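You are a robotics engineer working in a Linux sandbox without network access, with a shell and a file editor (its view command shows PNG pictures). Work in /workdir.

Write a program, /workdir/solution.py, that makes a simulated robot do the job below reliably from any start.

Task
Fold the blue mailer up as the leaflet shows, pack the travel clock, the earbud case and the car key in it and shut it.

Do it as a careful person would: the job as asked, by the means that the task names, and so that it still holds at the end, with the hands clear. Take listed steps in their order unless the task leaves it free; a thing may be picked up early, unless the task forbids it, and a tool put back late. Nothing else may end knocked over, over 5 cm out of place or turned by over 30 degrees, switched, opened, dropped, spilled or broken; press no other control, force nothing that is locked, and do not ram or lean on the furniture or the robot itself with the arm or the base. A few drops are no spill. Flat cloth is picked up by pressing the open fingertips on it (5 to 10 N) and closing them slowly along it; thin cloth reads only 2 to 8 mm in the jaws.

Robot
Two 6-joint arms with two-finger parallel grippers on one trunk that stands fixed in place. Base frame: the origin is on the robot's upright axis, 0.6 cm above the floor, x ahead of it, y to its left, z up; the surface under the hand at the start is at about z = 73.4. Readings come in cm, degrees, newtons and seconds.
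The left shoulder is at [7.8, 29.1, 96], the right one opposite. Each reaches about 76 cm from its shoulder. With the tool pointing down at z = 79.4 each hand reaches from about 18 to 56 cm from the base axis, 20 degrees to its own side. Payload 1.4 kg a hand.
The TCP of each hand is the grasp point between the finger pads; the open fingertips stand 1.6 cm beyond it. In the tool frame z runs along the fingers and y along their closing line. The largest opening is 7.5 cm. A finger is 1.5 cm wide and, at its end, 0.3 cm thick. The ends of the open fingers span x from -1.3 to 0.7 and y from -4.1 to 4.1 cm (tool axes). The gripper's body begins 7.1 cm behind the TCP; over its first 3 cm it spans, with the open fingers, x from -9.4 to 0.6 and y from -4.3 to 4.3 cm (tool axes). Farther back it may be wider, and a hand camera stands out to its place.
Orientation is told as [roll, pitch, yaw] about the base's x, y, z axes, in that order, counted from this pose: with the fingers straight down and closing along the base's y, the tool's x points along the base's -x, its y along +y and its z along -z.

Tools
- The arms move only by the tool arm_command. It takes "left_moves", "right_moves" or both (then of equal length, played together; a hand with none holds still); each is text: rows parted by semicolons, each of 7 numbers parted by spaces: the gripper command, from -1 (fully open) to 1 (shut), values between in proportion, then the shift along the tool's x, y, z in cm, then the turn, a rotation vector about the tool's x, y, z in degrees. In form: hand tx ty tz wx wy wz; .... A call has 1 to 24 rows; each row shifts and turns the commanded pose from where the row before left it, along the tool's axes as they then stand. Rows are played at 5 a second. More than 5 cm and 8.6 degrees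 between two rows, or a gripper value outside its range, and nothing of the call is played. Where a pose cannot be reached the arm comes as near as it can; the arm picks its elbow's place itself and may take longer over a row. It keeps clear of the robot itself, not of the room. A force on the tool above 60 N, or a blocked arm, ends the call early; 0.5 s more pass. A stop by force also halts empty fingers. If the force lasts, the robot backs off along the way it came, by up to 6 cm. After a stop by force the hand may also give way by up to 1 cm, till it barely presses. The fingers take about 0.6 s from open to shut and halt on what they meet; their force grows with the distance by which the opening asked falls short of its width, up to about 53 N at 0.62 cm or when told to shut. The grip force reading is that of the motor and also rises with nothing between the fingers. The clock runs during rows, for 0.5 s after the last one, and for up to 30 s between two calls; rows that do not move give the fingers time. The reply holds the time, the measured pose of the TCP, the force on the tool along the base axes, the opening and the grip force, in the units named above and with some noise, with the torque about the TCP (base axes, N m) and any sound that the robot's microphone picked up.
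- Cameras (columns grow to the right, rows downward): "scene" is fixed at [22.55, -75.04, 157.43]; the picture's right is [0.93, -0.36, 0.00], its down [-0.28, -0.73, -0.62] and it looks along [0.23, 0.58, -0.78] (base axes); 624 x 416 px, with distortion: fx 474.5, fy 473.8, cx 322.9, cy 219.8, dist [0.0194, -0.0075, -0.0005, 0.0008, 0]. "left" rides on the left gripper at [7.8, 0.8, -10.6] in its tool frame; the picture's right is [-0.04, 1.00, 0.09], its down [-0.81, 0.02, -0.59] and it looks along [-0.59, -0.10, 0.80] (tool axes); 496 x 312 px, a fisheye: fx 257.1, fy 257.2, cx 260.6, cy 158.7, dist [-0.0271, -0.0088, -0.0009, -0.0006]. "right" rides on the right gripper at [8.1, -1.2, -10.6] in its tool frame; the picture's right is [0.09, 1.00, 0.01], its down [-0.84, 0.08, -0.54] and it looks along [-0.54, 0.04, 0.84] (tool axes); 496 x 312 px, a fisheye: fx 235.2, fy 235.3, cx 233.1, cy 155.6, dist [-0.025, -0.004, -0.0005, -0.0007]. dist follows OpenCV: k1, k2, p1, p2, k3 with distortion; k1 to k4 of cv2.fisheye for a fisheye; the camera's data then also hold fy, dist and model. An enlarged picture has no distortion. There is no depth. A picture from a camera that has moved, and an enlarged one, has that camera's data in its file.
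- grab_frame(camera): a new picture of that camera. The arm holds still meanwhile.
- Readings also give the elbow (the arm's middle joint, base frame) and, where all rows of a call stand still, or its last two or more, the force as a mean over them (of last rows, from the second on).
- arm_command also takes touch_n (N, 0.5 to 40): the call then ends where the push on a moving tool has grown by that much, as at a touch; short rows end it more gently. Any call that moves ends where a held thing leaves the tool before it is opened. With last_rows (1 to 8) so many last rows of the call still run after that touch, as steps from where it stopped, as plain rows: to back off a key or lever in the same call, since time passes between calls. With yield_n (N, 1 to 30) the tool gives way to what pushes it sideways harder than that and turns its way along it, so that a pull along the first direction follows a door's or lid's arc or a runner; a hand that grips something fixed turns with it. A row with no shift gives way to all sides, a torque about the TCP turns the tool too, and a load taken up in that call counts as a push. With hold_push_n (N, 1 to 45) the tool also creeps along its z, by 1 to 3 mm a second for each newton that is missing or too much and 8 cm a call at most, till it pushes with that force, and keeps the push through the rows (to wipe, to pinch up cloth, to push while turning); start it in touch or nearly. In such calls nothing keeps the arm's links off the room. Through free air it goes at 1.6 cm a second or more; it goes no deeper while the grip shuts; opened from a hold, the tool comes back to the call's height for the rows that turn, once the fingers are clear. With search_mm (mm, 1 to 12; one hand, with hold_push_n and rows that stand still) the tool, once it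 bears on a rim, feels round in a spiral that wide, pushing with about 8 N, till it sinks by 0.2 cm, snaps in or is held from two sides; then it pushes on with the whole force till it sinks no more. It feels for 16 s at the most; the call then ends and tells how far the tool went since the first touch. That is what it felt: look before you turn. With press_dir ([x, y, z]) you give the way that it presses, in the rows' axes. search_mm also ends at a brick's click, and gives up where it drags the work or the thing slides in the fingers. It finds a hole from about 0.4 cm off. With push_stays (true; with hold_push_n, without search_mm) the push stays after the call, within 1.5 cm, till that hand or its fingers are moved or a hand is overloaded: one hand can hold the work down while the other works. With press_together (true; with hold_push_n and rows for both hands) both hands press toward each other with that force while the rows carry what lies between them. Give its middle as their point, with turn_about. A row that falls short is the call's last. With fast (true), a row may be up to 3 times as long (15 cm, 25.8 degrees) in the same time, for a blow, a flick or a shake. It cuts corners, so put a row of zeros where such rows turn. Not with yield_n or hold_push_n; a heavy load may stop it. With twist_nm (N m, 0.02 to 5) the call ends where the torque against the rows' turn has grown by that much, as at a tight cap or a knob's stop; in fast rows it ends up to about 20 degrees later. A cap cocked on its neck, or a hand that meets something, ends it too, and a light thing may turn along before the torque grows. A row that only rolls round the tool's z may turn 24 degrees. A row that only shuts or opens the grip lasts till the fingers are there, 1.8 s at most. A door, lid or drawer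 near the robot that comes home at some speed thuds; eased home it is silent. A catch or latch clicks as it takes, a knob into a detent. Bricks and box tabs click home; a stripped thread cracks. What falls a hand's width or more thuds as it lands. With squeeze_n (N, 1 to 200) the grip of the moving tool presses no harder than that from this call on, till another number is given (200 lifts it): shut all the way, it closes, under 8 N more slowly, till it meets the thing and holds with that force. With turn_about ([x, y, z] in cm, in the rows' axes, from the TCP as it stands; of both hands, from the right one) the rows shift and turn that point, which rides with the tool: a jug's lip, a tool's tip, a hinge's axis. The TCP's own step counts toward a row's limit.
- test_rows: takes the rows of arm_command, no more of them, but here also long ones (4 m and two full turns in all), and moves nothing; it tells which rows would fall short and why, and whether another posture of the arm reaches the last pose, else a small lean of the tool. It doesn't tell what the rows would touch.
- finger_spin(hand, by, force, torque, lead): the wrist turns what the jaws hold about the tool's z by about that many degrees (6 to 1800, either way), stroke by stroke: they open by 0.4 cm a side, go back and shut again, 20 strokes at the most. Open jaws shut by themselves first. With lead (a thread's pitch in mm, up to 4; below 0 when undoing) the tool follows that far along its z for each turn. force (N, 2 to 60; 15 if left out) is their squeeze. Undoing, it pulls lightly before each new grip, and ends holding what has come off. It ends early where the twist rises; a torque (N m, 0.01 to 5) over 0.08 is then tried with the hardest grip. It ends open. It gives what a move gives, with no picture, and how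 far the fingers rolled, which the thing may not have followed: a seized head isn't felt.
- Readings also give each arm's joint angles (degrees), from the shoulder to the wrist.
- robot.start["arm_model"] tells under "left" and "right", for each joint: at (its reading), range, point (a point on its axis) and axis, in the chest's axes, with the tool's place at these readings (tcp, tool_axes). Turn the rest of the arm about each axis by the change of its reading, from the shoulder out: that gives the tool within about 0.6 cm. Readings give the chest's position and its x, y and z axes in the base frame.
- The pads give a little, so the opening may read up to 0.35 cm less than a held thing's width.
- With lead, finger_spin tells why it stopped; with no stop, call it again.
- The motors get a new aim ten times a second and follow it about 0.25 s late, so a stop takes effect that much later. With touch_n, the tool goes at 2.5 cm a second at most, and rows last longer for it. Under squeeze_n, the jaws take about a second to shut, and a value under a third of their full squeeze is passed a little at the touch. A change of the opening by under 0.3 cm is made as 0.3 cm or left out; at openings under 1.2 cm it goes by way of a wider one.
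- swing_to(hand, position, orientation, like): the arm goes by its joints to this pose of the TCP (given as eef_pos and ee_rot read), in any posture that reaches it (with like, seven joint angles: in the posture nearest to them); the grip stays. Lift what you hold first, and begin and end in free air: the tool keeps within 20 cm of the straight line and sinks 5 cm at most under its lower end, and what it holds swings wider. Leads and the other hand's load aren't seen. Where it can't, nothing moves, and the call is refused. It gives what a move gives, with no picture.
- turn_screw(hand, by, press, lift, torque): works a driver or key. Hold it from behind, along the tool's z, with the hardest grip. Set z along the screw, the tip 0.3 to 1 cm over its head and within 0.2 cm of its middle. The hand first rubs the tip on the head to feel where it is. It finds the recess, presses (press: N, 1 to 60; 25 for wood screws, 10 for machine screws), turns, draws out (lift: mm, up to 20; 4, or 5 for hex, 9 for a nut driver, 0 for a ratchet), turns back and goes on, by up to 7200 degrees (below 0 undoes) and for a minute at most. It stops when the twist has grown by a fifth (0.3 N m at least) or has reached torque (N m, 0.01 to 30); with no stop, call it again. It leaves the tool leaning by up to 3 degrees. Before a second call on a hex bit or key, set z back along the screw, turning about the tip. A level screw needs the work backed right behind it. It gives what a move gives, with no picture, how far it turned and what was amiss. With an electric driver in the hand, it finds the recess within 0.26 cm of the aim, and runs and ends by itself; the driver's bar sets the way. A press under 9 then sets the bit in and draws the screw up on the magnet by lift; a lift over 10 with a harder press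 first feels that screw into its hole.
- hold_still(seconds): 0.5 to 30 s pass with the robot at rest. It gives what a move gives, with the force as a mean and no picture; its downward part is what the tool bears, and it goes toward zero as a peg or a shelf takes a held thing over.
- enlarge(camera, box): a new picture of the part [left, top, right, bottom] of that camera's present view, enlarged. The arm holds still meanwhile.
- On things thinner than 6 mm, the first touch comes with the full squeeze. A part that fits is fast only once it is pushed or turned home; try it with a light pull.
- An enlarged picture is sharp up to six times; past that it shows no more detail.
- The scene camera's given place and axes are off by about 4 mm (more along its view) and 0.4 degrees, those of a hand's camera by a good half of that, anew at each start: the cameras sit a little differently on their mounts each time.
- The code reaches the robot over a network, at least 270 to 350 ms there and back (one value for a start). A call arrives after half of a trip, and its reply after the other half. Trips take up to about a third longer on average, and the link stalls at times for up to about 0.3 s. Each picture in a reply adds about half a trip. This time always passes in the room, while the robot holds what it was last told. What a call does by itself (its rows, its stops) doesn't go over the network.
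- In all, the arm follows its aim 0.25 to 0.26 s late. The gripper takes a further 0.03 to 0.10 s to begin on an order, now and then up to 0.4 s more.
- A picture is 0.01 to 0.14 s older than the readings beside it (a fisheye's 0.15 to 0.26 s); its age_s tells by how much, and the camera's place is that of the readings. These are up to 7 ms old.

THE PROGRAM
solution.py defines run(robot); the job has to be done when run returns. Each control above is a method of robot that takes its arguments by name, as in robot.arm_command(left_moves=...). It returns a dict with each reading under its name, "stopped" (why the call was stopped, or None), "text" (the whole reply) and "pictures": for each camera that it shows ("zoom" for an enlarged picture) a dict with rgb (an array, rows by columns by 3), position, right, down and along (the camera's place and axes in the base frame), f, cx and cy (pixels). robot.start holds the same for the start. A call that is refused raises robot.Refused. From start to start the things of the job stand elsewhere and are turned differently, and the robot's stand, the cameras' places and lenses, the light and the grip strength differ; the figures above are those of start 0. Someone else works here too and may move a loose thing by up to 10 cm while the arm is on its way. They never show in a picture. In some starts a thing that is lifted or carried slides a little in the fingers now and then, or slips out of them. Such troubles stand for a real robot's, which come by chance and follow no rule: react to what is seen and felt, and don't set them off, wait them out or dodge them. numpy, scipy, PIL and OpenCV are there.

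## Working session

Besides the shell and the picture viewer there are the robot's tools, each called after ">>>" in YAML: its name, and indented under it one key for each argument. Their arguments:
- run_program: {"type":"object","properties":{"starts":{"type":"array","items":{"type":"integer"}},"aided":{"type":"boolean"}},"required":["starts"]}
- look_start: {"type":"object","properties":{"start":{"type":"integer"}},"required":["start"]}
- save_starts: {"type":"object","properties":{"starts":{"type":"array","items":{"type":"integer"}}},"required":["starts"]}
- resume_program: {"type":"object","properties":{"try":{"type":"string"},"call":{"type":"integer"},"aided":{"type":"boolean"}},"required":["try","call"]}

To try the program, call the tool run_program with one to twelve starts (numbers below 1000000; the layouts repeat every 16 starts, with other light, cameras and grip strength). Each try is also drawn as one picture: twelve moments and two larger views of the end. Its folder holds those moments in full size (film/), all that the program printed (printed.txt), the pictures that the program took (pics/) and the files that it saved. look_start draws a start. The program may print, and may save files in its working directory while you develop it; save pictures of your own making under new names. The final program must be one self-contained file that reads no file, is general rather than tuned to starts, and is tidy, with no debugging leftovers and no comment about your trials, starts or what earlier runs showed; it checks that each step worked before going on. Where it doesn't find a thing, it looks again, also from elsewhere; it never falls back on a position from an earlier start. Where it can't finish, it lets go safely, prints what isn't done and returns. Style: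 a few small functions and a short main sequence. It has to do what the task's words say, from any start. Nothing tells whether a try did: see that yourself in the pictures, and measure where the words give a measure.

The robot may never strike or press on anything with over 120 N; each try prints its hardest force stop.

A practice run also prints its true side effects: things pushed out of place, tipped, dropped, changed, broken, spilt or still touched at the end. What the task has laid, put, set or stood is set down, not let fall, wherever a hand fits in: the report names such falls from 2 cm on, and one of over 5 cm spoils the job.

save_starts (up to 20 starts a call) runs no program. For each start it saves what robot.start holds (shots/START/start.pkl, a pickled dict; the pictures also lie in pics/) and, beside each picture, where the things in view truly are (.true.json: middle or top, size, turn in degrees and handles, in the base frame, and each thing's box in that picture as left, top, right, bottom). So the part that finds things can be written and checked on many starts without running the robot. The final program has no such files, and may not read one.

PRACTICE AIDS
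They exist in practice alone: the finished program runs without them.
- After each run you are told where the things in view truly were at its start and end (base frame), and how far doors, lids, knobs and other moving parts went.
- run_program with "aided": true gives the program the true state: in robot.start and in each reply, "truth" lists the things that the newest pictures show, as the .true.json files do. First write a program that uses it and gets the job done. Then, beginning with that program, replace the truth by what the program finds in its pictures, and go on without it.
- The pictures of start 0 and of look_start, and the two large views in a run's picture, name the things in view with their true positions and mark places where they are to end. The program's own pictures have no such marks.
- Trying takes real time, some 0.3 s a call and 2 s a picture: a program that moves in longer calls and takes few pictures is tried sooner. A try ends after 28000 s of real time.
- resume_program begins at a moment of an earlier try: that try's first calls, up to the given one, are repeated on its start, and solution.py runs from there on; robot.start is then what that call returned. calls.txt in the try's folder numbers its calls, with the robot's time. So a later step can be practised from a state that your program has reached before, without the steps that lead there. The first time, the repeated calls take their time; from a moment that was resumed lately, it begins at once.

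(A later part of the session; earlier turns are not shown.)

```bash
cd /workdir && sed -n 1480,1800p solution.py
```

```text
    check_load(c, hand, name)
    return hand


def check_load(c, hand, name):
    c.check_grip(hand, name, SIZES[name][0] - 1.1, SIZES[name][0] + 1)


def set_down(c, hand, k, height, slack):
    """Lower the held thing till it rests, and open the jaws by the slack."""
    name = c.held[hand]
    c.travel(hand, shifted(k, 0, 0, height))
    check_load(c, hand, name)
    c.go(hand, k, step=1, touch_n=10)
    if c.arms.pose(hand)[2, 3] > k.pose[2, 3] + 1.2:
        c.go(hand, k._replace(push=(0, 0, -6)), step=.5, wait=2)
    check_load(c, hand, name)
    loose = opened(k, min(7.5, c.arms.gap(hand) + slack))
    c.go(hand, loose, wait=3, squeeze_n=200)
    c.held[hand] = None
    c.things[name] = c.things[name]._replace(place=apply(k.pose, TIP)[:2], yaw=yaw_of(k.pose))
    c.go(hand, shifted(loose, 0, 0, height), step=2)


def fairway(c):
    """Points of the table over which the blank and the hands may sweep."""
    stations = [c.box, c.station(*SIDEWAYS)]
    boxes = [changed(c.box, s * change(*stations)) for s in np.linspace(0, 1, 12)]
    turning = [changed(c.station(*a), s * change(c.station(*a), c.station(*b)))
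               for a, b in ((SIDEWAYS, HALF_TURNED), (HALF_TURNED, FACING)) for s in np.linspace(0, 1, 6)]
    blank = np.vstack(list(FILL.values()))[::3]
    swept = [apply(M, blank) for M in boxes] + [apply(M, blank[blank[:, 1] < 12]) for M in turning]
    return cKDTree(np.vstack(swept)[:, :2])


def put_aside(c, name):
    """Move a thing to a free place from which it is easily packed."""
    swept, others, goal = fairway(c), np.array([t.place for t in c.things.values() if t.name != name]), {}
    places = np.array(list(product(range(26, 52 + int(c.ahead), 3), range(-54, 55, 3))), float)
    free = np.min([swept.query(places)[0] - 9, on_table(c, places @ [1, 1j]) - 6,
                   cKDTree(others).query(places)[0] - 10], 0)

    def choose(thing):
        options = [(min(2, ease) - lean / 50, hand, k, lean) for lean in (0, 15, -15, 30)
                   for ease, hand, k in grasps(c, thing, lean) if ease > 0]
        options = [(min(merit, elbow_room(c, name, hand, k)), hand, k, lean) for merit, hand, k, lean in options]
        best = []
        for i in np.argsort(np.linalg.norm(places - thing.place, axis=1) - 8 * np.minimum(free, 3))[:25]:
            for merit, hand, k, lean in sorted(options, key=lambda option: -option[0])[:6]:
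                head = np.degrees(np.arctan2(30 * SIDE[hand] - places[i, 1], 6 - places[i, 0]))
                down, up = [key([*places[i], c.level + .6], tilt * cs(head), head) for tilt in (lean, PACKING_LEAN)]
                ease = c.ease(hand, down, up, shifted(down, 0, 0, 8), shifted(up, 0, 0, 8))
                best.append((min(merit, ease) + min(free[i], 3) / 2 - np.linalg.norm(places[i] - thing.place) / 60,
                             hand, k, down))
        if not best:
            rake(c, thing)
            raise Stuck('the %s lay too far out to take' % name)
        _, hand, k, goal['key'] = max(best, key=lambda option: option[0])
        return hand, k
    set_down(c, pick_up(c, name, choose, 4), goal['key'], 4, 2)


def elbow_room(c, name, hand, k):
    """How far the open fingers stay from the other things, and the hand from the mailer."""
    fingers = apply(k.pose, [TIP + [0, y, 0] for y in (-4.2, 4.2)])[:, :2]
    to_things = [np.linalg.norm(fingers - t.place, axis=1).min() - 4 for t in c.things.values() if t.name != name]
    return min(*to_things, (cKDTree(c.card()).query(balls(hand, k.pose, k.gap))[0] - RADII).min())


def lies_within(c, name, u=10.5, v=7):
    """Whether a thing lies this near to the middle of the mailer's base."""
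    return (np.abs(apply(inv(c.box), [*c.things[name].place, c.level])[:2]) < [u, v]).all()


def slot(c, name, z=.95, gap=0):
    return on(c.box, key([SLOTS[name], 0, z], (0, -PACKING_LEAN), -90, gap))


def handy(c, name):
    """The best grasp for packing a thing: (merit, hand, key). The hand fits into the mailer only from the front."""
    def rated(ease, hand, k):
        if lies_within(c, name):
            return min(ease, 9 - distance(k.pose, slot(c, name).pose)[1] / 5), hand, opened(k, SIZES[name][0] + 1.8)
        return min(ease, 2 * elbow_room(c, name, hand, k) + 1), hand, k
    return max((rated(*grasp) for grasp in grasps(c, c.things[name], PACKING_LEAN)), key=lambda option: option[0])


def spread(c, hand, name):
    """Open the jaws at a thing's slot, so that they push its neighbours apart."""
    wide = SIZES[name][0] + .6
    c.travel(hand, slot(c, name, 10))
    if not c.go(hand, slot(c, name), step=1, touch_n=8):
        c.go(hand, *[slot(c, name, .9, gap) for gap in (*np.linspace(0, wide, 10), wide, wide, wide - 1)])
    c.go(hand, slot(c, name, 10, wide - 1))


def packed(c, name):
    return lies_within(c, name) and c.count['laid', name] > 1


def pack(c, name):
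    """Lay a thing in its slot. One that has fallen into the mailer is laid anew if the fingers get at it."""
    release_front(c)
    merit, hand, _ = handy(c, name)
    if lies_within(c, name):
        c.count['laid', name] += 1
        if merit < 0 or not lies_within(c, name, 4, 2.5):
            raise Stuck('the %s stays in the mailer as it fell' % name)
    elif lies_within(c, name, 16, 12):
        c.mirrored = bool(c.things[name].place[1] > 0)
        face_robot(c, np.add(FACING, [0, 9, 0]))
        return put_aside(c, name)
    elif merit < 0:
        return put_aside(c, name)
    elif name == 'car key':
        spread(c, hand, name)
    hand = pick_up(c, name, lambda thing: handy(c, name)[1:], 9)
    set_down(c, hand, slot(c, name), 10.5, .6)
    c.count['laid', name] = 2


def make_room(c):
    """Wedge the things off the side wall with the fingertips, as the lid's wing comes down there."""
    def at(u, z, gap=0):
        return key([u, .2, z], (-18, -24), -90, gap, -1)
    release_front(c)
    role = max('lr', key=lambda role: c.ease(role, at(7, 9), at(8.7, 1.1)))
    c.travel(role, at(7, 9))
    c.go(role, at(8.1, 5), at(8.7, 3), at(8.7, 1.1), *[at(8.6, 1.1, 1.3)] * 5, at(8.1, 3, 1.3), at(7, 9, 1.3), step=.7)
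    c.count['room', c.mirrored] += 1


# ---------------------------------------------------------------- the lid

UPRIGHT = 88  # the back wall's angle between the locked side walls


def lid_angle(c, far):
    """The lid's angle that, with the back wall upright, puts a point this far up the lid where it is seen."""
    return c.angle('lid') + (c.angle('back') - UPRIGHT) * (1 + 6.3 / far)


def fold_wing(c):
    """Sweep the wing round against the lid and squeeze it there, so that it springs back to a right angle."""
    def upright(lid):
        return fold('lid', {'back': UPRIGHT, 'lid': lid}) @ inv(fold('back', {'back': 90}))

    def at(angle, lid=0, off=0, away=0):
        point = spot('wing+', [90, 0, angle], 12.7, 18 + angle / 70, -.25 - off) + [away, 0, 0]
        gap = max(0, np.interp(angle, [100, 160], [7.6, 6.3]) - point[1])
        return on(upright(lid), key(point, (60, 0), 180, gap, -1))

    def squeeze(gap, away=0):
        return on(upright(0), key([5.8 + .84 * away, 5.75 + .3 * gap, 14.5 + .54 * away], (57, 0), 180, gap))
    hold_front(c, 10)
    start, lid = max(0, c.angle('wing+') - 10), lid_angle(c, 6)
    c.travel('r', at(start, lid, 2.5, 5))
    c.go('r', at(start, lid, 2.5), wait=1)
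    c.go('r', *[at(a, np.interp(a, [90, 140], [3, 0])) for a in np.linspace(start, 155, 15)])
    c.go('r', squeeze(0), wait=4, squeeze_n=200)
    c.go('r', *[squeeze(3)] * 3, squeeze(3, 7))
    c.expect({'wing+': 93, 'lid': -2})


def crease_flap(c):
    """Take the lid's flap between the jaws and bend it forward."""
    def at(flap, lid=0, gap=0, away=0):
        T = fold('flap', {'back': UPRIGHT, 'lid': lid, 'flap': flap}) @ inv(fold('back', {'back': 90}))
        return on(T, key([5.3 + away, 5.9, 20.6], (60, 0), 180, gap))
    hold_front(c, 10)
    flap, lid = c.angle('flap'), lid_angle(c, 14)
    c.travel('r', at(flap, lid, 4, 6))
    c.go('r', at(flap, lid, 4), at(flap, lid), wait=3, squeeze_n=200)
    c.check_grip('r', 'flap')
    c.go('r', *[at(flap + (112 - flap) * s, lid - (30 + lid) * s * s) for s in np.linspace(0, 1, 12)], wait=1)
    c.go('r', *[at(112 - 55 * s, 21 * s * s - 30) for s in np.linspace(0, 1, 6)], *[at(57, -9, 3)] * 3,
         at(57, -9, 3, 7))
    c.held[c.hand('r')] = None
    c.expect({'flap': 52, 'lid': -9})


def shut(c):
    """While the left hand backs the box, one finger of the right tucks the flap in and the other lowers the lid."""
    def backing(off=0, away=0):
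        return key([.3 - away, 6.7 + off, 2.8 + .3 * away], (-58, 5))

    def astride(lid, flap, off=0):
        point = spot('flap', [90, lid, flap], 0, 28.1, -.35 - off)
        point[2] = max(point[2], 7.2)
        span = spot('lid', [90, lid], 0, 20.1, -.2) - point
        roll = min(np.interp(lid, [0, 60], [-10, 8]), -np.degrees(np.arctan2(span[2], span[1])))
        k = key(point, (np.interp(lid, [0, 50], [45, 25]), 0), 0, min(7.4, np.linalg.norm(span)), 1)
        return on(about(point, [-roll, 0, 0]), k)
    release_front(c)
    c.count['shut'] += 1
    lid, flap, tucked, home = c.angle('lid'), c.angle('flap'), 106 + 4 * c.count['shut'], astride(91, 50)
    c.travel('l', backing(2.5, 8))
    c.go('l', backing(2), backing(), wait=1)
    if lid < 70:
        c.travel('r', astride(lid, flap, 2.5))
        c.go('r', *[astride(*angles) for angles in np.linspace((lid, flap), (42, flap + 10), 8)])
        c.follow('r', *[astride(42, tucked + (flap + 10 - tucked) * s * s) for s in np.linspace(1, 0, 7)])
        c.follow('l', backing(), backing())
        c.follow('r', *[astride(a, np.interp(a, [62, 70, 78, 91], [tucked, 106, 75, 50]))
                        for a in (*range(46, 80, 4), 85)])
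    else:
        c.travel('r', shifted(home, 0, 0, 7))
    c.go('r', home, home._replace(push=(0, 0, -5)), step=1, wait=1)
    c.arms.relax()
    c.go('r', home, shifted(home, 0, 0, 1), shifted(home, 0, 0, 6))
    c.go('l', backing(2.5), backing(2.5, 8))
    c.expect({'lid': 90, 'flap': 90})


# ---------------------------------------------------------------- the job

Step = namedtuple('Step', 'what done do')


def work(c, *steps, tries=4):
    """Again and again do the first of the steps that the cameras do not show as done."""
    counts = dict.fromkeys(steps, 0)
    while step := next((s for s in steps if not s.done()), None):
        counts[step] += 1
        if counts[step] > tries:
            raise Stuck('could not ' + step.what)
        try:
            step.do(c)
        except Stuck as why:
            print('To %s: %s' % (step.what, why))
            withdraw(c, keep=('mailer', 'base'))
        c.look()


def withdraw(c, keep=()):
    """Let go of all but what is to be kept, and draw the hands away from the work."""
    c.arms.relax()
    for hand in map(c.hand, 'rl'):
        if c.held[hand] not in keep and (c.held[hand] or c.arms.pose(hand)[2, 3] < c.level + 21):
            with suppress(Stuck):
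                c.let_go(hand)


def bent(c, least, *names):
    """A test of whether the named hinges are bent by more than this in all."""
    return lambda: sum(map(c.angle, names)) > least


def facing(c):
    return Step('turn the mailer to the robot', lambda: at_station(c, FACING), face_robot)


def lay_ready(c):
    c.mirrored = bool(abs(yaw_of(c.box)) > 90)
    for name in SLOTS:
        work(c, Step('move the %s out of the way' % name, lambda: fairway(c).query(c.things[name].place)[0] > 7,
                     partial(put_aside, name=name)), tries=8)
    work(c, Step('slide the blank into reach', lambda: at_station(c, LAID, 2.5, 6), shove), tries=12)


def raise_walls(c):
    work(c, Step('lift the front wall', bent(c, 15, 'front'), prise_front))
    work(c, Step("lift the lid's flap", bent(c, 15, 'back', 'lid', 'flap'), prise_flap),
         Step('raise the back wall', bent(c, 36, 'back'), raise_back),
         Step('crease the back wall', lambda: c.angle('back') > 75 and 'base' not in c.held.values(), crease_back))
    work(c, Step('raise the front wall', bent(c, 42, 'front'), raise_front), facing(c))


def ear_steps(c):
    return [Step('fold the %s ear' % wall, bent(c, 65, wall + ' ear+'), partial(fold_ear, wall=wall))
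            for wall in ('back', 'front')]


def fold_ears(c):
    for c.mirrored in (c.mirrored, not c.mirrored):
        work(c, facing(c), *ear_steps(c))


def lock_sides(c):
    rolled = bent(c, 255, 'outer+', 'top+', 'inner+')
    for c.mirrored in (c.mirrored, not c.mirrored):
        work(c, facing(c), Step('lift the side flap', bent(c, 11, 'outer+', 'top+', 'inner+'), prise_side),
             Step('raise the side wall', lambda: 2 * c.angle('outer+') + c.angle('inner+') > 42, raise_side),
             Step('lock the side wall', lambda: c.count['tabs', c.mirrored] > 1 and rolled(), lock_side))


def pack_things(c):
    steps = [Step('pack the ' + name, partial(packed, c, name), partial(pack, name=name)) for name in SLOTS]
    work(c, facing(c), *steps, tries=8)
    for c.mirrored in (c.mirrored, not c.mirrored):
        work(c, facing(c), Step('make room by the side wall', lambda: c.count['room', c.mirrored], make_room))


def close_lid(c):
    for c.mirrored in (c.mirrored, not c.mirrored):
        work(c, facing(c), Step("fold the lid's wing", bent(c, 80, 'wing+'), fold_wing))
    work(c, Step("crease the lid's flap", lambda: c.angle('flap') > (35 if c.angle('lid') < 40 else 75), crease_flap),
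         Step('shut the lid', bent(c, 178, 'back', 'lid'), shut))


STAGES = (('find the mailer', calibrate),
          ('find the three things', survey),
          ('lay the blank ready', lay_ready),
          ('raise the front and back walls', raise_walls),
          ('fold the ears in', fold_ears),
          ('lock the side walls', lock_sides),
          ('pack the three things', pack_things),
          ('shut the lid', close_lid))


def run(robot):
    c = Cell(robot)
    for index, (_, stage) in enumerate(STAGES):
        try:
            stage(c)
        except (Stuck, robot.Refused) as why:
            print('Stopped: %s. Not done: %s.' % (why, '; '.join(what for what, _ in STAGES[index:])))
            return withdraw(c)
    print('The mailer is folded, packed and shut.')
```

```bash
cd /workdir && cat runs/100_start64/printed.txt; sed -n 130,234p runs/100_start64/calls.txt | awk '{printf "%s:%s:%s ", $1,$2,substr($4,1,1)}'; echo; ls runs/100_start64; cat dev/hooks.py | head -120; cat dev/pm.py
```

```text
To lift the front wall: stopped in row 2 (left hand): the force on the tool passed its limit at 60 N (the readings are from after the stop); the commanded pose is now the measured one
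Stopped: could not lift the front wall. Not done: raise the front and back walls; fold the ears in; lock the side walls; pack the three things; shut the lid.
130:180.8:g 131:183.2:a 132:183.5:g 133:185.0:a 134:185.4:g 135:187.0:a 136:187.2:g 137:187.7:g 138:194.9:a 139:197.9:a 140:200.2:a 141:204.1:a 142:206.1:a 143:207.8:a 144:208.0:g 145:210.2:a 146:210.6:g 147:214.3:a 148:214.6:g 149:216.6:a 150:216.9:g 151:217.3:e 152:221.9:a 153:227.1:a 154:229.3:a 155:233.1:a 156:235.1:a 157:236.9:a 158:237.2:g 159:239.1:a 160:239.4:g 161:245.2:a 162:246.2:a 163:246.5:g 164:248.6:a 165:248.9:g 166:249.4:e 167:254.7:a 168:257.8:a 169:260.6:a 170:262.0:a 171:266.9:a 172:268.1:a 173:270.3:a 174:272.3:a 175:276.0:a 176:276.3:g 177:278.2:a 178:278.5:g 179:282.5:a 180:282.8:g 181:284.8:a 182:285.1:g 183:285.8:e 184:290.8:a 185:293.5:a 186:296.3:a 187:297.7:a 188:302.6:a 189:307.7:a 190:309.5:a 191:311.9:a 192:315.5:a 193:315.8:g 194:317.8:a 195:318.1:g 196:321.8:a 197:322.1:g 198:324.1:a 199:324.4:g 200:324.9:e 201:329.8:a 202:332.8:a 203:335.6:a 204:337.0:a 205:341.9:a 206:346.9:a 207:348.7:a 208:351.1:a 209:354.7:a 210:355.0:g 211:357.0:a 212:357.3:g 213:361.1:a 214:361.4:g 215:363.4:a 216:363.8:g 217:364.3:e 218:369.2:a 219:372.4:a 220:375.3:a 221:376.7:a 222:381.6:a 223:386.6:a 224:388.4:a 225:391.1:a 226:394.7:a 227:395.0:g 228:397.1:a 229:397.4:g 230:401.4:a 231:401.7:g 232:403.7:a 233:404.0:g 234:404.4:e 
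calls.txt
film
film.png
pics
printed.txt
solution.py


# ======================= development hooks (not part of the final program)
import pickle, zlib, time as _time, traceback
np.set_printoptions(suppress=True, linewidth=200, precision=2)
_NAMES = {'front wall': 'front', 'back wall': 'back', 'lid': 'lid', 'tuck flap': 'flap'}
for _n, _s in (('left', '-'), ('right', '+')):
    _NAMES.update({_n + ' ' + a: b + _s for a, b in (('front ear', 'front ear'), ('back ear', 'back ear'), ('outer wall', 'outer'), ('wall top', 'top'), ('inner wall', 'inner'), ('lid wing', 'wing'))})
_SH = lambda n: {'front': 'F', 'back': 'B'}.get(n, n if n in ('lid', 'flap') else ''.join(w[0] for w in n.split()) + n[-1])
class _D: n = 0; truth = {}; G = np.eye(4); states = {}; last = {}; stage = 0; looks = 0; log = []; c = None
_print = print
def _say(*a):
    _D.said.append(' '.join(map(str, a))); open('log.txt', 'w').write('\n'.join(_D.said) + '\n')
print = _say; _D.said = []
def _detail(*a):
    _D.log.append(' '.join(map(str, a))); open('detail.txt', 'w').write('\n'.join(_D.log) + '\n')
class _Robot:
    def __init__(s, r): s.r = r; s.start = r.start; s.Refused = r.Refused; s.take(r.start)
    def take(s, r):
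        for t in r.get('truth') or []: _D.truth[t['name']] = dict(t, n=_D.n)
    def __getattr__(s, k):
        def f(**a):
            r = getattr(s.r, k)(**a); _D.n += 1
            if r.get('pictures'): s.take(r)
            if k == 'arm_command':
                extra = [l for l in r['text'].split('\n') if l and not l.startswith(('clock', 'left_', 'right_', 'chest', 'left joints', 'right joints', 'stops so', 'stopped in'))]
                if extra or r['stopped']: _say('   !! #%d' % _D.n, (r['stopped'] or '')[:100], [e[:190] for e in extra])
            return r
        return f
def _true_state():
    T = _D.truth
    if 'blue mailer' not in T: return None
    m = T['blue mailer']; A = [(0, 0)]; B = [m['centre'][:2]]
    for n, p in {'back wall': (0, 5.9), 'front wall': (0, -5.9), 'left outer wall': (-9.83, 0), 'right outer wall': (9.83, 0)}.items():
        t = T.get('blue mailer ' + n)
        if t and t['n'] >= _D.since: A.append(p); B.append(t['pivot'][:2])
    A = np.array(A) @ [1, 1j]; B = np.array(B) @ [1, 1j]
    r = np.sum((B - B.mean()) * np.conj(A - A.mean())) + 40 * np.exp(1j * np.radians(m['yaw'])); r /= abs(r); p = B.mean() - r * A.mean()
    M = pose([p.real, p.imag, m['centre'][2] if m['tilt'] else (m['centre'][2] + m['foot_top_z'][0] + .15) / 2], [0, 0, np.angle(r, deg=True)])
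    ang = {_NAMES[n[12:]]: t['now'] for n, t in T.items() if 'now' in t and t['n'] >= _D.since}
    things = {n: (apply(_D.G, T[n]['centre']), T[n]['yaw'] + 90 + yaw_of(_D.G), T[n]['tilt'], T[n]['size'], T[n]['n'] >= _D.since) for n in SIZES if n in T}
    return dict(box=_D.G @ M, angles=ang, tilt=m['tilt'], things=things)
_D.since = 0
def _pack(p):
    d = dict(p.data); d['rgb'] = cv2.imencode('.png', d['rgb'])[1]
    return dict(camera=p.camera, data=d, hands={h: tuple(k[:2]) for h, k in p.hands.items()})
def _plain(c):
    d = {k: v for k, v in c.__dict__.items() if k not in ('arms', 'scene', 'things', 'grasp')}
    d['arms'] = dict(aim={h: tuple(k) for h, k in c.arms.aim.items()}, error=c.arms.error, reply={k: v for k, v in c.arms.reply.items() if k not in ('pictures', 'truth')})
    if hasattr(c, 'things'): d['things'] = {n: tuple(t) for n, t in c.things.items()}
    if getattr(c, 'grasp', None): d['grasp'] = tuple(c.grasp)
    d['scene'] = dict(c.scene.__dict__, data=dict(c.scene.data, rgb=c.scene.data['rgb'].shape), hands={h: tuple(k) for h, k in c.scene.hands.items()})
    d['scene'] = {k: v for k, v in d['scene'].items() if k in ('camera', 'data', 'hands', 'given', 'pose')}
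    return pickle.loads(pickle.dumps(d))
def _restore(c, d):
    d = dict(d); a = d.pop('arms'); c.arms.aim = {h: Key(*k) for h, k in a['aim'].items()}; c.arms.error = a['error']; c.arms.reply = a['reply']
    c.scene = Picture.__new__(Picture); c.scene.__dict__.update(d.pop('scene')); c.scene.data = dict(c.scene.data, rgb=np.zeros(c.scene.data['rgb'], 'u1'))
    if 'things' in d: c.things = {n: Thing(*t[:3]) for n, t in d.pop('things').items()}
    if 'grasp' in d: c.grasp = Key(*d.pop('grasp'))
    c.__dict__.update(d)
def _checkpoint(c):
    _D.states[_D.n] = zlib.compress(pickle.dumps((_plain(c), {k: getattr(_D, k) for k in ('n', 'truth', 'G', 'last', 'stage', 'looks')})))
    pickle.dump(_D.states, open('states.pkl', 'wb'))
_taken = []
_pinit = Picture.__init__
def _pi(s, *a, **k): _pinit(s, *a, **k); _taken.append(s)
Picture.__init__ = _pi
def _dump(tag, c, before, t):
    if SAVE: pickle.dump(dict(tag=tag, n=_D.n, pics=[_pack(p) for p in _taken], before=before, after=_plain(c), truth=t), open('L%03d_%s.pkl' % (_D.looks, tag.replace(' ', '_')), 'wb'))
    _D.looks += 1; _taken.clear()
def _true_things(c, t, names=None):
    for n, v in t['things'].items():
        if v[4] and (names is None or n in names): c.things[n] = Thing(n, v[0][:2], v[1])
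_look = getattr(Cell, 'look', None)
def _dlook(c, *a, **k):
    before = _plain(c); _D.since = _D.n; _taken.clear(); t0 = _time.process_time()
    fail = None
    try: _look(c, *a, **k)
    except Stuck as e: fail = e
    t = _true_state()
    if 'box' in TRUTH: c.box = t['box'].copy(); c.box[2, 3] = c.level; c.angles.update(t['angles'])
    if 'things' in TRUTH: _true_things(c, t)
    ang = t['angles'] if t else c.angles
    ch = {n: a for n, a in ang.items() if abs(a - _D.last.get(n, 0)) > 2.5}; _D.last.update(ch)
    err = ''
    if t and 'box' not in TRUTH:
        e = change(t['box'], c.box)[[0, 1, 5]]
        err = (' ERR %s' % e.round(1) if (np.abs(e) > [.25, .25, 1.2]).any() else '') + ''.join(' ERR %s=%.0f(%.0f)' % (_SH(n), c.angles[n], a) for n, a in ang.items() if abs(a - c.angles[n]) > 7 and n[:3] not in ('top', 'inn'))
    line = '  #%d (%.1f %.1f %.0f)%s %s%s' % (_D.n, *c.box[:2, 3], yaw_of(c.box), ' tilt%d' % t['tilt'] if t and t['tilt'] > 1 else '', ' '.join('%s=%.0f' % (_SH(n), a) for n, a in sorted(ch.items())), err)
    if t and _D.tag.startswith(('pack', 'make')): line += ' ' + ' '.join('%s%s y%.0f t%d' % (n[-4:], apply(inv(t['box']), v[0]).round(1), (v[1] - yaw_of(t['box'])) % 180, v[2]) for n, v in t['things'].items() if np.abs(apply(inv(t['box']), v[0])).max() < 12)
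    _say(_D.tag, line); _detail('LOOK', line); _dump(_D.tag, c, before, t); _checkpoint(c)
    if fail: raise fail
Cell.look = _dlook; _D.tag = 'start'
_go = Cell.go
def _dgo(c, role, *keys, **k):
    try: return _go(c, role, *keys, **k)
    finally:
        f = traceback.extract_stack()[-2]; h = c.hand(role); r = c.arms.reply
        if f.name != 'travel':
            tip = apply(inv(c.box) @ c.arms.pose(h), TIP) * [-1 if c.mirrored else 1, 1, 1]; extra = ''
            if f.name in WATCH:
                _D.since = _D.n; c.overview(); t = _true_state(); _taken.pop()
                if t: extra = ' | %s t%d ' % (numbers(inv(c.box) @ t['box'])[[0, 1, 2, 5]].round(1), t['tilt']) + ' '.join('%s=%.0f' % (_SH(n), a) for n, a in sorted(t['angles'].items()) if abs(a - _D.last.get(n, 0)) > 1.5)
            _detail('#%d' % _D.n, f.name, role, 'tip', tip.round(1), 'lag', change(c.arms.aim[h].pose, c.arms.read(h)).round(1), 'F', r[h + '_ft_force'], 'gap', r[h + '_finger_gap'], extra)
Cell.go = _dgo
_work = work
def work(c, *steps, **k):
    def wrap(s):
        def do(c):
            _D.tag = s.what.replace('the ', '').replace("'", '')[:22] + ('~' if c.mirrored else ''); _detail('STEP', _D.tag)
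            if any(w in s.what for w in STOP): raise SystemExit
            s.do(c)
        return s._replace(do=do)
    _work(c, *map(wrap, steps), **k)
_calibrate = calibrate
def _dcal(c):
    try: _calibrate(c)
    finally:
        t = _true_state()
        if t and c.box is not None: _D.G = c.box @ inv(t['box']); _say('cal', change(t['box'], c.box)[[0, 1, 2, 5]], c.arms.error['left'][:6].round(1), c.arms.error['right'][:6].round(1), '#%d' % _D.n)
"""pm.py run n n ... : montage of the run's own pictures by call number"""
import sys,glob,cv2,numpy as np
from PIL import Image
OFF=1; ims=[]; run=None; W=520; cols=4
for a in sys.argv[1:]:
    if '_' in a: run=a; continue
    if a[0]=='w': W=int(a[1:]); cols=2000//W; continue
    C=[int(l.split()[0]) for l in open('/workdir/runs/%s/calls.txt'%run) if l.split()[-1] in('enlarge','grab_frame')]; F=sorted(glob.glob('/workdir/runs/%s/pics/*.png'%run),key=lambda f:int(f.split('/')[-1].split('_')[0])); f=F[C.index(int(a))-len(C)]; i=np.array(Image.open(f).convert('RGB')); s=min(W/i.shape[1],W*.72/i.shape[0])
    ims.append(cv2.putText(np.uint8(255*(cv2.resize(i,None,fx=s,fy=s,interpolation=cv2.INTER_AREA)/255)**.75),a,(2,14),0,.5,(255,255,0)))
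H=max(i.shape[0] for i in ims); cols=min(cols,len(ims)); O=np.zeros((H*-(-len(ims)//cols),W*cols,3),'u1')
for k,i in enumerate(ims): O[k//cols*H:,k%cols*W:][:i.shape[0],:i.shape[1]]=i
Image.fromarray(O).save('/workdir/pics/a.png')
```

```bash
cd /workdir && cp solution.py /workdir/solution_final_v1.py && sed -n 120,200p dev/hooks.py; cat dev/build.py; cd dev && python3 build.py WATCH=prise,pin "STOP=lid's flap" && echo built
```

```text
        if t and c.box is not None: _D.G = c.box @ inv(t['box']); _say('cal', change(t['box'], c.box)[[0, 1, 2, 5]], c.arms.error['left'][:6].round(1), c.arms.error['right'][:6].round(1), '#%d' % _D.n)
        _dump('cal', c, None, _true_state())
_survey = survey
def survey(c, *a):
    before = _plain(c); _D.since = _D.n; _taken.clear()
    try: _survey(c, *a)
    finally:
        t = _true_state(); _dump('survey', c, before, t)
        if not a: _D.stage += 1; _checkpoint(c)
        _say('survey #%d %.1f' % (_D.n, c.ahead), *['%s(%.0f %.0f)' % (n[-4:], *v.place) for n, v in c.things.items()])
        for n in (a[0] if a else SIZES):
            if n in c.things: _thing_err(c, t, n, .8, 12)
def _thing_err(c, t, name, far, turn):
    if t and name in t['things']:
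        v = t['things'][name]; e = (c.things[name].place - v[0][:2]).round(1), round(turn_between(c.things[name], Thing(name, 0, v[1])))
        if np.abs(e[0]).max() > far or abs(e[1]) > turn: _say('   ERR', name, *e)
_closely = look_closely
def look_closely(c, name, *a):
    before = _plain(c); _D.since = _D.n; _taken.clear()
    try: return _closely(c, name, *a)
    finally:
        t = _true_state(); _dump('close ' + name, c, before, t); _thing_err(c, t, name, .4, 6)
def _stage(i, f):
    def g(c):
        if i >= _D.stage: _D.stage = i; {calibrate: _dcal, _survey: survey}.get(f, f)(c)
    return g
STAGES = tuple((w, _stage(i, f)) for i, (w, f) in enumerate(STAGES))
_run = run; _cinit = Cell.__init__
def _ci(c, robot):
    if RESUME:
        d, e = min((pickle.loads(zlib.decompress(r)) for r in RESUME), key=lambda s: abs(s[0]['arms']['reply']['clock'] - robot.start['clock']) / 5 + sum(np.abs(np.subtract(s[0]['arms']['reply'][h + '_eef_pos'], robot.start[h + '_eef_pos'])).sum() for h in HANDS)); robot.start = dict(d['arms']['reply'], pictures=dict.fromkeys(HANDS, dict(position=[0, 0, 0], right=[1, 0, 0], down=[0, 1, 0], along=[0, 0, 1])))
    _cinit(c, robot); _D.c = c
    if RESUME:
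        _restore(c, d)
        for k, v in e.items(): setattr(_D, k, v)
Cell.__init__ = _ci
def run(robot):
    try: main(Cell(_Robot(robot))) if 'main' in globals() else _run(_Robot(robot))
    except SystemExit: print('dev stop')
    except Exception as e: print(repr(e), [(f.name, f.line[:60]) for f in traceback.extract_tb(e.__traceback__)[-4:]])
    _print(_D.said[-1][:300])
def peek(c, tag='', *cams):
    _D.since = _D.n; c.overview()
    for h in cams: Picture(c.arms, c.hand(h))
    t = _true_state(); r = c.arms.reply; m = [-1 if c.mirrored else 1, 1, 1]
    print(tag, numbers(inv(c.box) @ t['box'])[[0, 1, 2, 5]].round(1), ' '.join('%s=%.0f' % (_SH(n), a) for n, a in sorted(t['angles'].items()) if abs(a - _D.last.get(n, 0)) > 1.5),
          *[(ro, (m * apply(inv(c.box) @ c.arms.pose(c.hand(ro)), TIP)).round(1).tolist(), r[c.hand(ro) + '_ft_force'], r[c.hand(ro) + '_finger_gap']) for ro in 'r'])
"""build.py [final] [R=run:call] [TRUTH=box,things,table] [WATCH=fn,..] [STOP=words,..] [X=extra.py]"""
import sys,glob,pickle
o=dict(a.split('=',1) for a in sys.argv[1:] if '=' in a)
s=''.join(open(f).read() for f in sorted(glob.glob('/workdir/src/*.py')))
if 'final' not in sys.argv:
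    st=None
    if 'R' in o:
        st=[pickle.load(open(glob.glob('/workdir/runs/%s*/states.pkl'%r)[0] if '_' not in r else '/workdir/runs/%s/states.pkl'%r,'rb'))[int(n)] for r,n in (x.split(':') for x in o['R'].split(','))]
    if 'def survey' not in s: s=s.replace("STAGES = (","def survey(c): pass\nSTAGES = (")
    L=lambda k,d='':[w.replace('_',' ') if k=='STOP' else w for w in o.get(k,d).split(',') if w]
    s+='\nRESUME=%r\nTRUTH=%r;WATCH=%r;STOP=%r;SAVE=%s;EYE_SET=%s\n'%(st,L('TRUTH'),L('WATCH'),L('STOP'),o.get('SAVE',1),o.get('EYES','(1,0)'))
    s+=open('/workdir/dev/hooks.py').read()+(open(o['X']).read() if 'X' in o else '')
open('/workdir/solution.py','w').write(s)
built
```

```bash
cd /workdir/dev && python3 pm.py 100_start64 176 178 180 182 183 193 195 200
```

```text
(no output)
```

View /workdir/pics/a.png

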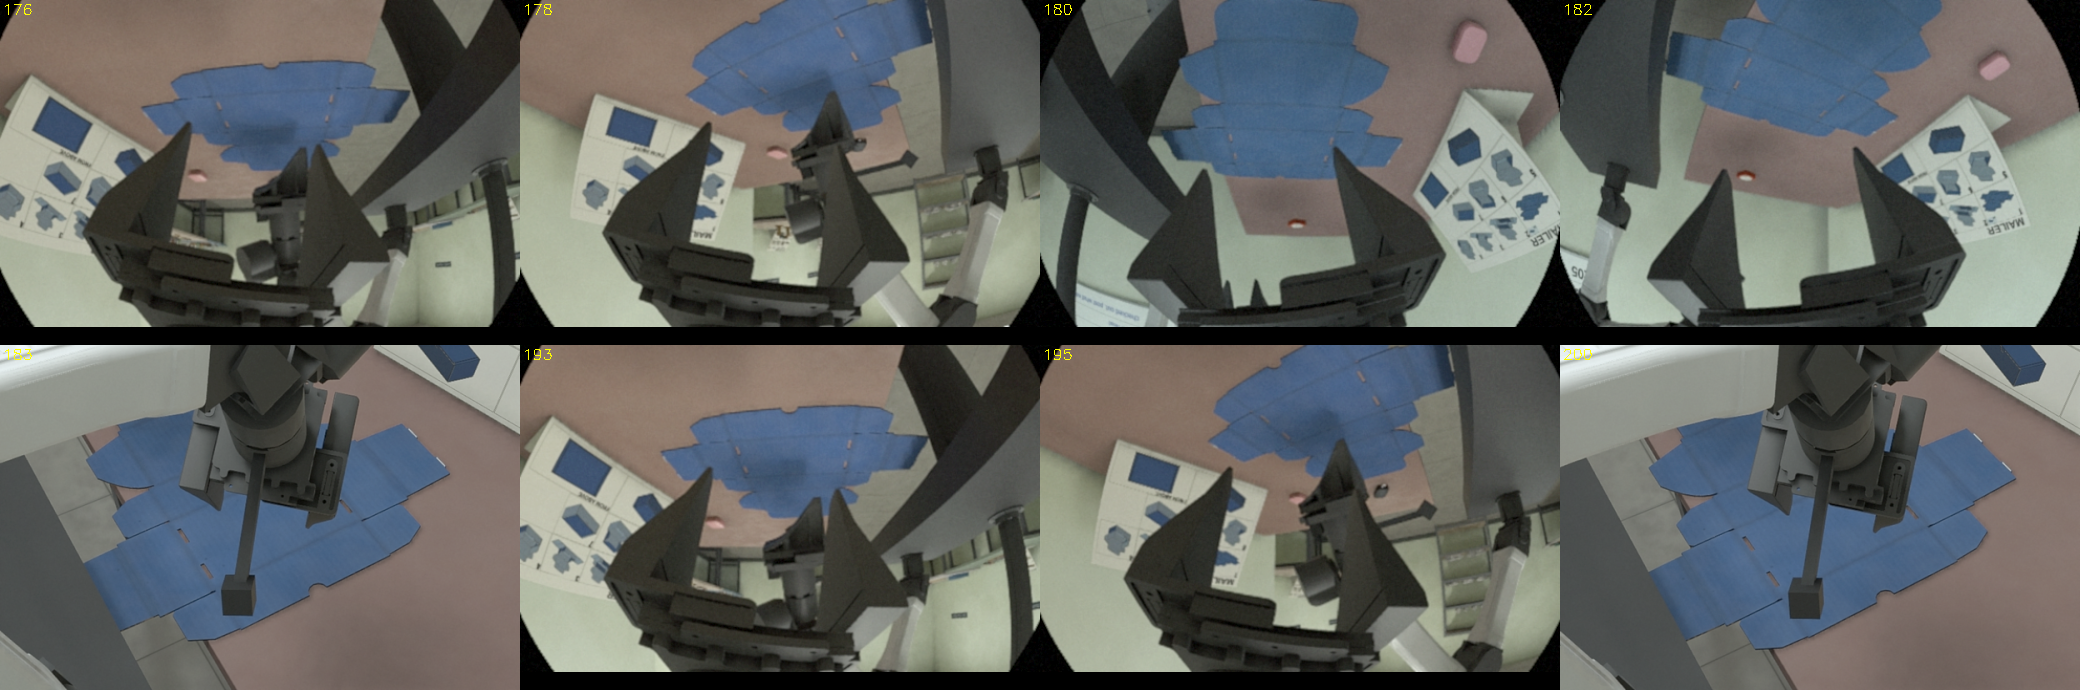

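>>> run_program:
  starts: [64]
  aided: true

```text
start 64: the program ran to its end; ended at 336 s after 211 calls; force stops 0; side effects: none; picture: runs/101_start64/film.png
truly, at the start (base frame, cm): blue mailer middle [46.4, -9.7, 73.6], turned -19.0 degrees; travel clock middle [44.8, -46.6, 74.3], turned -26.0 degrees; blue mailer inside top [46.5, -9.3, 73.7], turned -19.0 degrees; earbud case middle [61.3, 28.1, 74.4], turned 6.0 degrees; car key middle [39.0, 36.4, 74.3], turned -29.0 degrees; blue mailer left back ear middle [37.9, 2.7, 73.6], turned to 0.0 degrees (shut 90.0, open 0.0); blue mailer left lid wing middle [41.9, 10.9, 73.6], turned to 0.0 degrees (shut 90.0, open 0.0); blue mailer left front ear middle [32.0, -14.1, 73.6], turned to -0.0 degrees (shut 90.0, open 0.0); blue mailer left inner wall middle [27.6, -3.2, 73.6], turned to 0.0 degrees (shut 90.0, open 0.0); blue mailer left wall top middle [30.8, -4.3, 73.6], turned to -0.0 degrees (shut 90.0, open 0.0); blue mailer left outer wall middle [34.1, -5.4, 73.6], turned to -0.0 degrees (shut 90.0, open 0.0); blue mailer front wall middle [43.4, -18.2, 73.6], turned to 0.0 degrees (shut 90.0, open 0.0); blue mailer lid middle [52.3, 7.3, 73.6], turned to -0.0 degrees (shut 90.0, open 0.0); blue mailer back wall middle [49.4, -1.1, 73.6], turned to -0.0 degrees (shut 90.0, open 0.0); blue mailer tuck flap middle [55.0, 15.3, 73.6], turned to -0.0 degrees (shut 90.0, open 0.0); blue mailer right front ear middle [54.9, -22.1, 73.6], turned to -0.0 degrees (shut 90.0, open 0.0)
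truly, at the end (base frame, cm): blue mailer middle [40.0, -3.0, 73.6], turned -2.0 degrees; travel clock middle [44.8, -46.6, 74.3], turned -26.0 degrees; blue mailer inside top [40.0, -2.6, 73.7], turned -2.0 degrees; earbud case middle [61.3, 28.1, 74.4], turned 6.0 degrees; car key middle [39.0, 36.4, 74.3], turned -29.0 degrees; blue mailer left front ear middle [27.6, -10.8, 75.5], turned to 0.0 degrees (shut 90.0, open 0.0); blue mailer left lid wing middle [29.6, 15.4, 73.6], turned to 0.0 degrees (shut 90.0, open 0.0); blue mailer front wall middle [39.7, -11.3, 75.6], turned to 39.8 degrees (shut 90.0, open 0.0); blue mailer tuck flap middle [40.9, 23.5, 73.6], turned to 0.0 degrees (shut 90.0, open 0.0); blue mailer lid middle [40.6, 14.9, 73.6], turned to -0.0 degrees (shut 90.0, open 0.0); blue mailer left back ear middle [28.2, 6.3, 73.6], turned to 0.1 degrees (shut 90.0, open 0.0); blue mailer left outer wall middle [27.0, -2.6, 73.6], turned to 0.2 degrees (shut 90.0, open 0.0); blue mailer left wall top middle [23.5, -2.5, 73.6], turned to 0.0 degrees (shut 90.0, open 0.0); blue mailer back wall middle [40.3, 6.1, 73.6], turned to 0.0 degrees (shut 90.0, open 0.0); blue mailer left inner wall middle [20.1, -2.3, 73.6], turned to 0.0 degrees (shut 90.0, open 0.0); blue mailer right front ear middle [51.8, -11.6, 75.5], turned to 0.1 degrees (shut 90.0, open 0.0)
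truly, parts that move: blue mailer left back ear turns from 90 (shut) to 0 (open) degrees: 0 at the start, 0 to 0.1 on the way, 0.1 at the end; blue mailer left lid wing turns from 90 (shut) to 0 (open) degrees: 0 at the start, 0 to 0 on the way, 0 at the end; blue mailer left front ear turns from 90 (shut) to 0 (open) degrees: -0 at the start, -0 to -0 on the way, 0 at the end; blue mailer left inner wall turns from 90 (shut) to 0 (open) degrees: 0 at the start, 0 to 0 on the way, 0 at the end; blue mailer left wall top turns from 90 (shut) to 0 (open) degrees: -0 at the start, -0 to -0 on the way, 0 at the end; blue mailer left outer wall turns from 90 (shut) to 0 (open) degrees: -0 at the start, -0 to 0.2 on the way, 0.2 at the end; blue mailer front wall turns from 90 (shut) to 0 (open) degrees: 0 at the start, 0 to 79.8 on the way, 39.8 at the end; blue mailer lid turns from 90 (shut) to 0 (open) degrees: -0 at the start, -0.1 to -0 on the way, -0 at the end
dev stop
```

```bash
cd /workdir && cat runs/101_start64/log.txt; grep -v "^#.* \(let_go\|shove\)" runs/101_start64/detail.txt | cut -c1-220; grep shove runs/101_start64/detail.txt | cut -c1-200
```

```text
cal [ 0.2  -0.19 -0.45  0.14] [-0.5  0.3 -0.8  0.2 -1.3 -0. ] [ 0.9 -0.  -0.5 -0.3  3.1 -1. ] #96
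survey #137 0.0 case(61 28)  key(39 36) lock(45 -47)
slide blank into reach   #151 (42.0 -1.9 -12) 
slide blank into reach   #167 (40.0 -3.2 -2) 
lift front wall   #189 (40.0 -3.2 -2) 
lift front wall   #211 (40.1 -3.2 -2) F=40
dev stop
STEP slide blank into reach
LOOK   #151 (42.0 -1.9 -12) 
STEP slide blank into reach
LOOK   #167 (40.0 -3.2 -2) 
STEP lift front wall
#170 pin l tip [-3.8  0.4 -0.9] lag [  1.9  -6.1   3.9 -17.3  -0.3   1.1] F [-0.2, 0.6, 39.8] gap 0.0  | [ 0.   0.1  0.  -0.1] t0 
#173 prise r tip [ -3.  -10.6   1.3] lag [ 0.   0.1  0.   0.2 -0.  -0.1] F [-0.2, -0.1, 0.2] gap 3.98  | [ 0.   0.1  0.  -0.1] t0 
#175 prise r tip [-2.9 -9.5  0.2] lag [ -1.6  -4.5  -1.1 -12.8   2.6   1.4] F [-2.7, -13.0, 4.2] gap 4.09  | [ 0.   0.1  0.  -0.1] t0 
#177 prise r tip [-1.3 -2.6  5.7] lag [ 0.1  0.1 -0.   0.4 -0.2  0. ] F [-1.3, -0.5, 0.0] gap 3.98  | [ 0.   0.6  0.  -0.1] t0 
#179 prise r tip [ -3.1 -12.1   9. ] lag [-0.1  0.1 -0.2 -0.   0.1 -0.3] F [1.8, 0.4, -0.3] gap 3.98  | [ 0.   0.6  0.  -0.1] t0 
#180 unpin l tip [-2.9 -0.3  8.2] lag [ 0.1 -0.   0.2 -0.3  0.4  0.3] F [1.2, -0.8, -1.8] gap 0.0 
LOOK   #189 (40.0 -3.2 -2) 
STEP lift front wall
#192 pin l tip [-3.8  0.5 -0.9] lag [  1.9  -6.    3.9 -17.2  -0.3   1.4] F [1.1, 1.2, 38.4] gap 0.0  | [ 0.1 -0.   0.   0. ] t0 
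#195 prise r tip [ -2.9 -10.7   1.4] lag [ 0.1 -0.   0.2  0.3 -0.3  0.1] F [0.5, 0.4, 0.2] gap 4.0  | [ 0.1 -0.   0.   0. ] t0 
#197 prise r tip [-2.8 -9.6  0.2] lag [ -1.6  -4.6  -1.1 -13.    2.8   1.3] F [0.7, -14.7, 9.6] gap 4.1  | [ 0.1 -0.   0.   0. ] t0 
#199 prise r tip [-1.8 -4.3  5.2] lag [-0.5 -1.4 -0.5 -3.3  0.6  0.5] F [-1.5, -4.3, -0.7] gap 4.01  | [0.1 0.5 0.  0.1] t0 F=80
#201 prise r tip [ -3.  -12.2   9.1] lag [ 0.  -0.  -0.2 -0.  -0.1 -0.3] F [0.1, 0.2, -2.1] gap 4.0  | [0.1 0.5 0.  0.1] t0 F=40
#202 unpin l tip [-3.  -0.5  8. ] lag [-0.  -0.2 -0.  -0.1  0.2  0.1] F [0.3, -0.4, -0.3] gap 0.0 
LOOK   #211 (40.1 -3.2 -2) F=40
STEP lift lids flap
#140 shove right tip [16.5 -8.1 -0.1] lag [-0.   0.1  0.5 -0.1 -0.3  0. ] F [-0.8, 0.2, 12.2] gap 0.0 
#141 shove right tip [ 9.6  2.2 -0.1] lag [ 1.6 -1.4  0.4 -3.9 -3.9 -0.6] F [3.9, -4.3, 11.1] gap 0.0 
#155 shove left tip [10.4 24.7 -0. ] lag [-0.  -0.2  0.6 -0.3 -0.1 -0. ] F [-3.2, 1.7, 5.2] gap 0.0 
#156 shove left tip [ 3.  24.  -0.1] lag [ 3.3 -0.7  0.6 -1.7 -7.3  1. ] F [5.9, 0.1, 8.2] gap 0.0 
```

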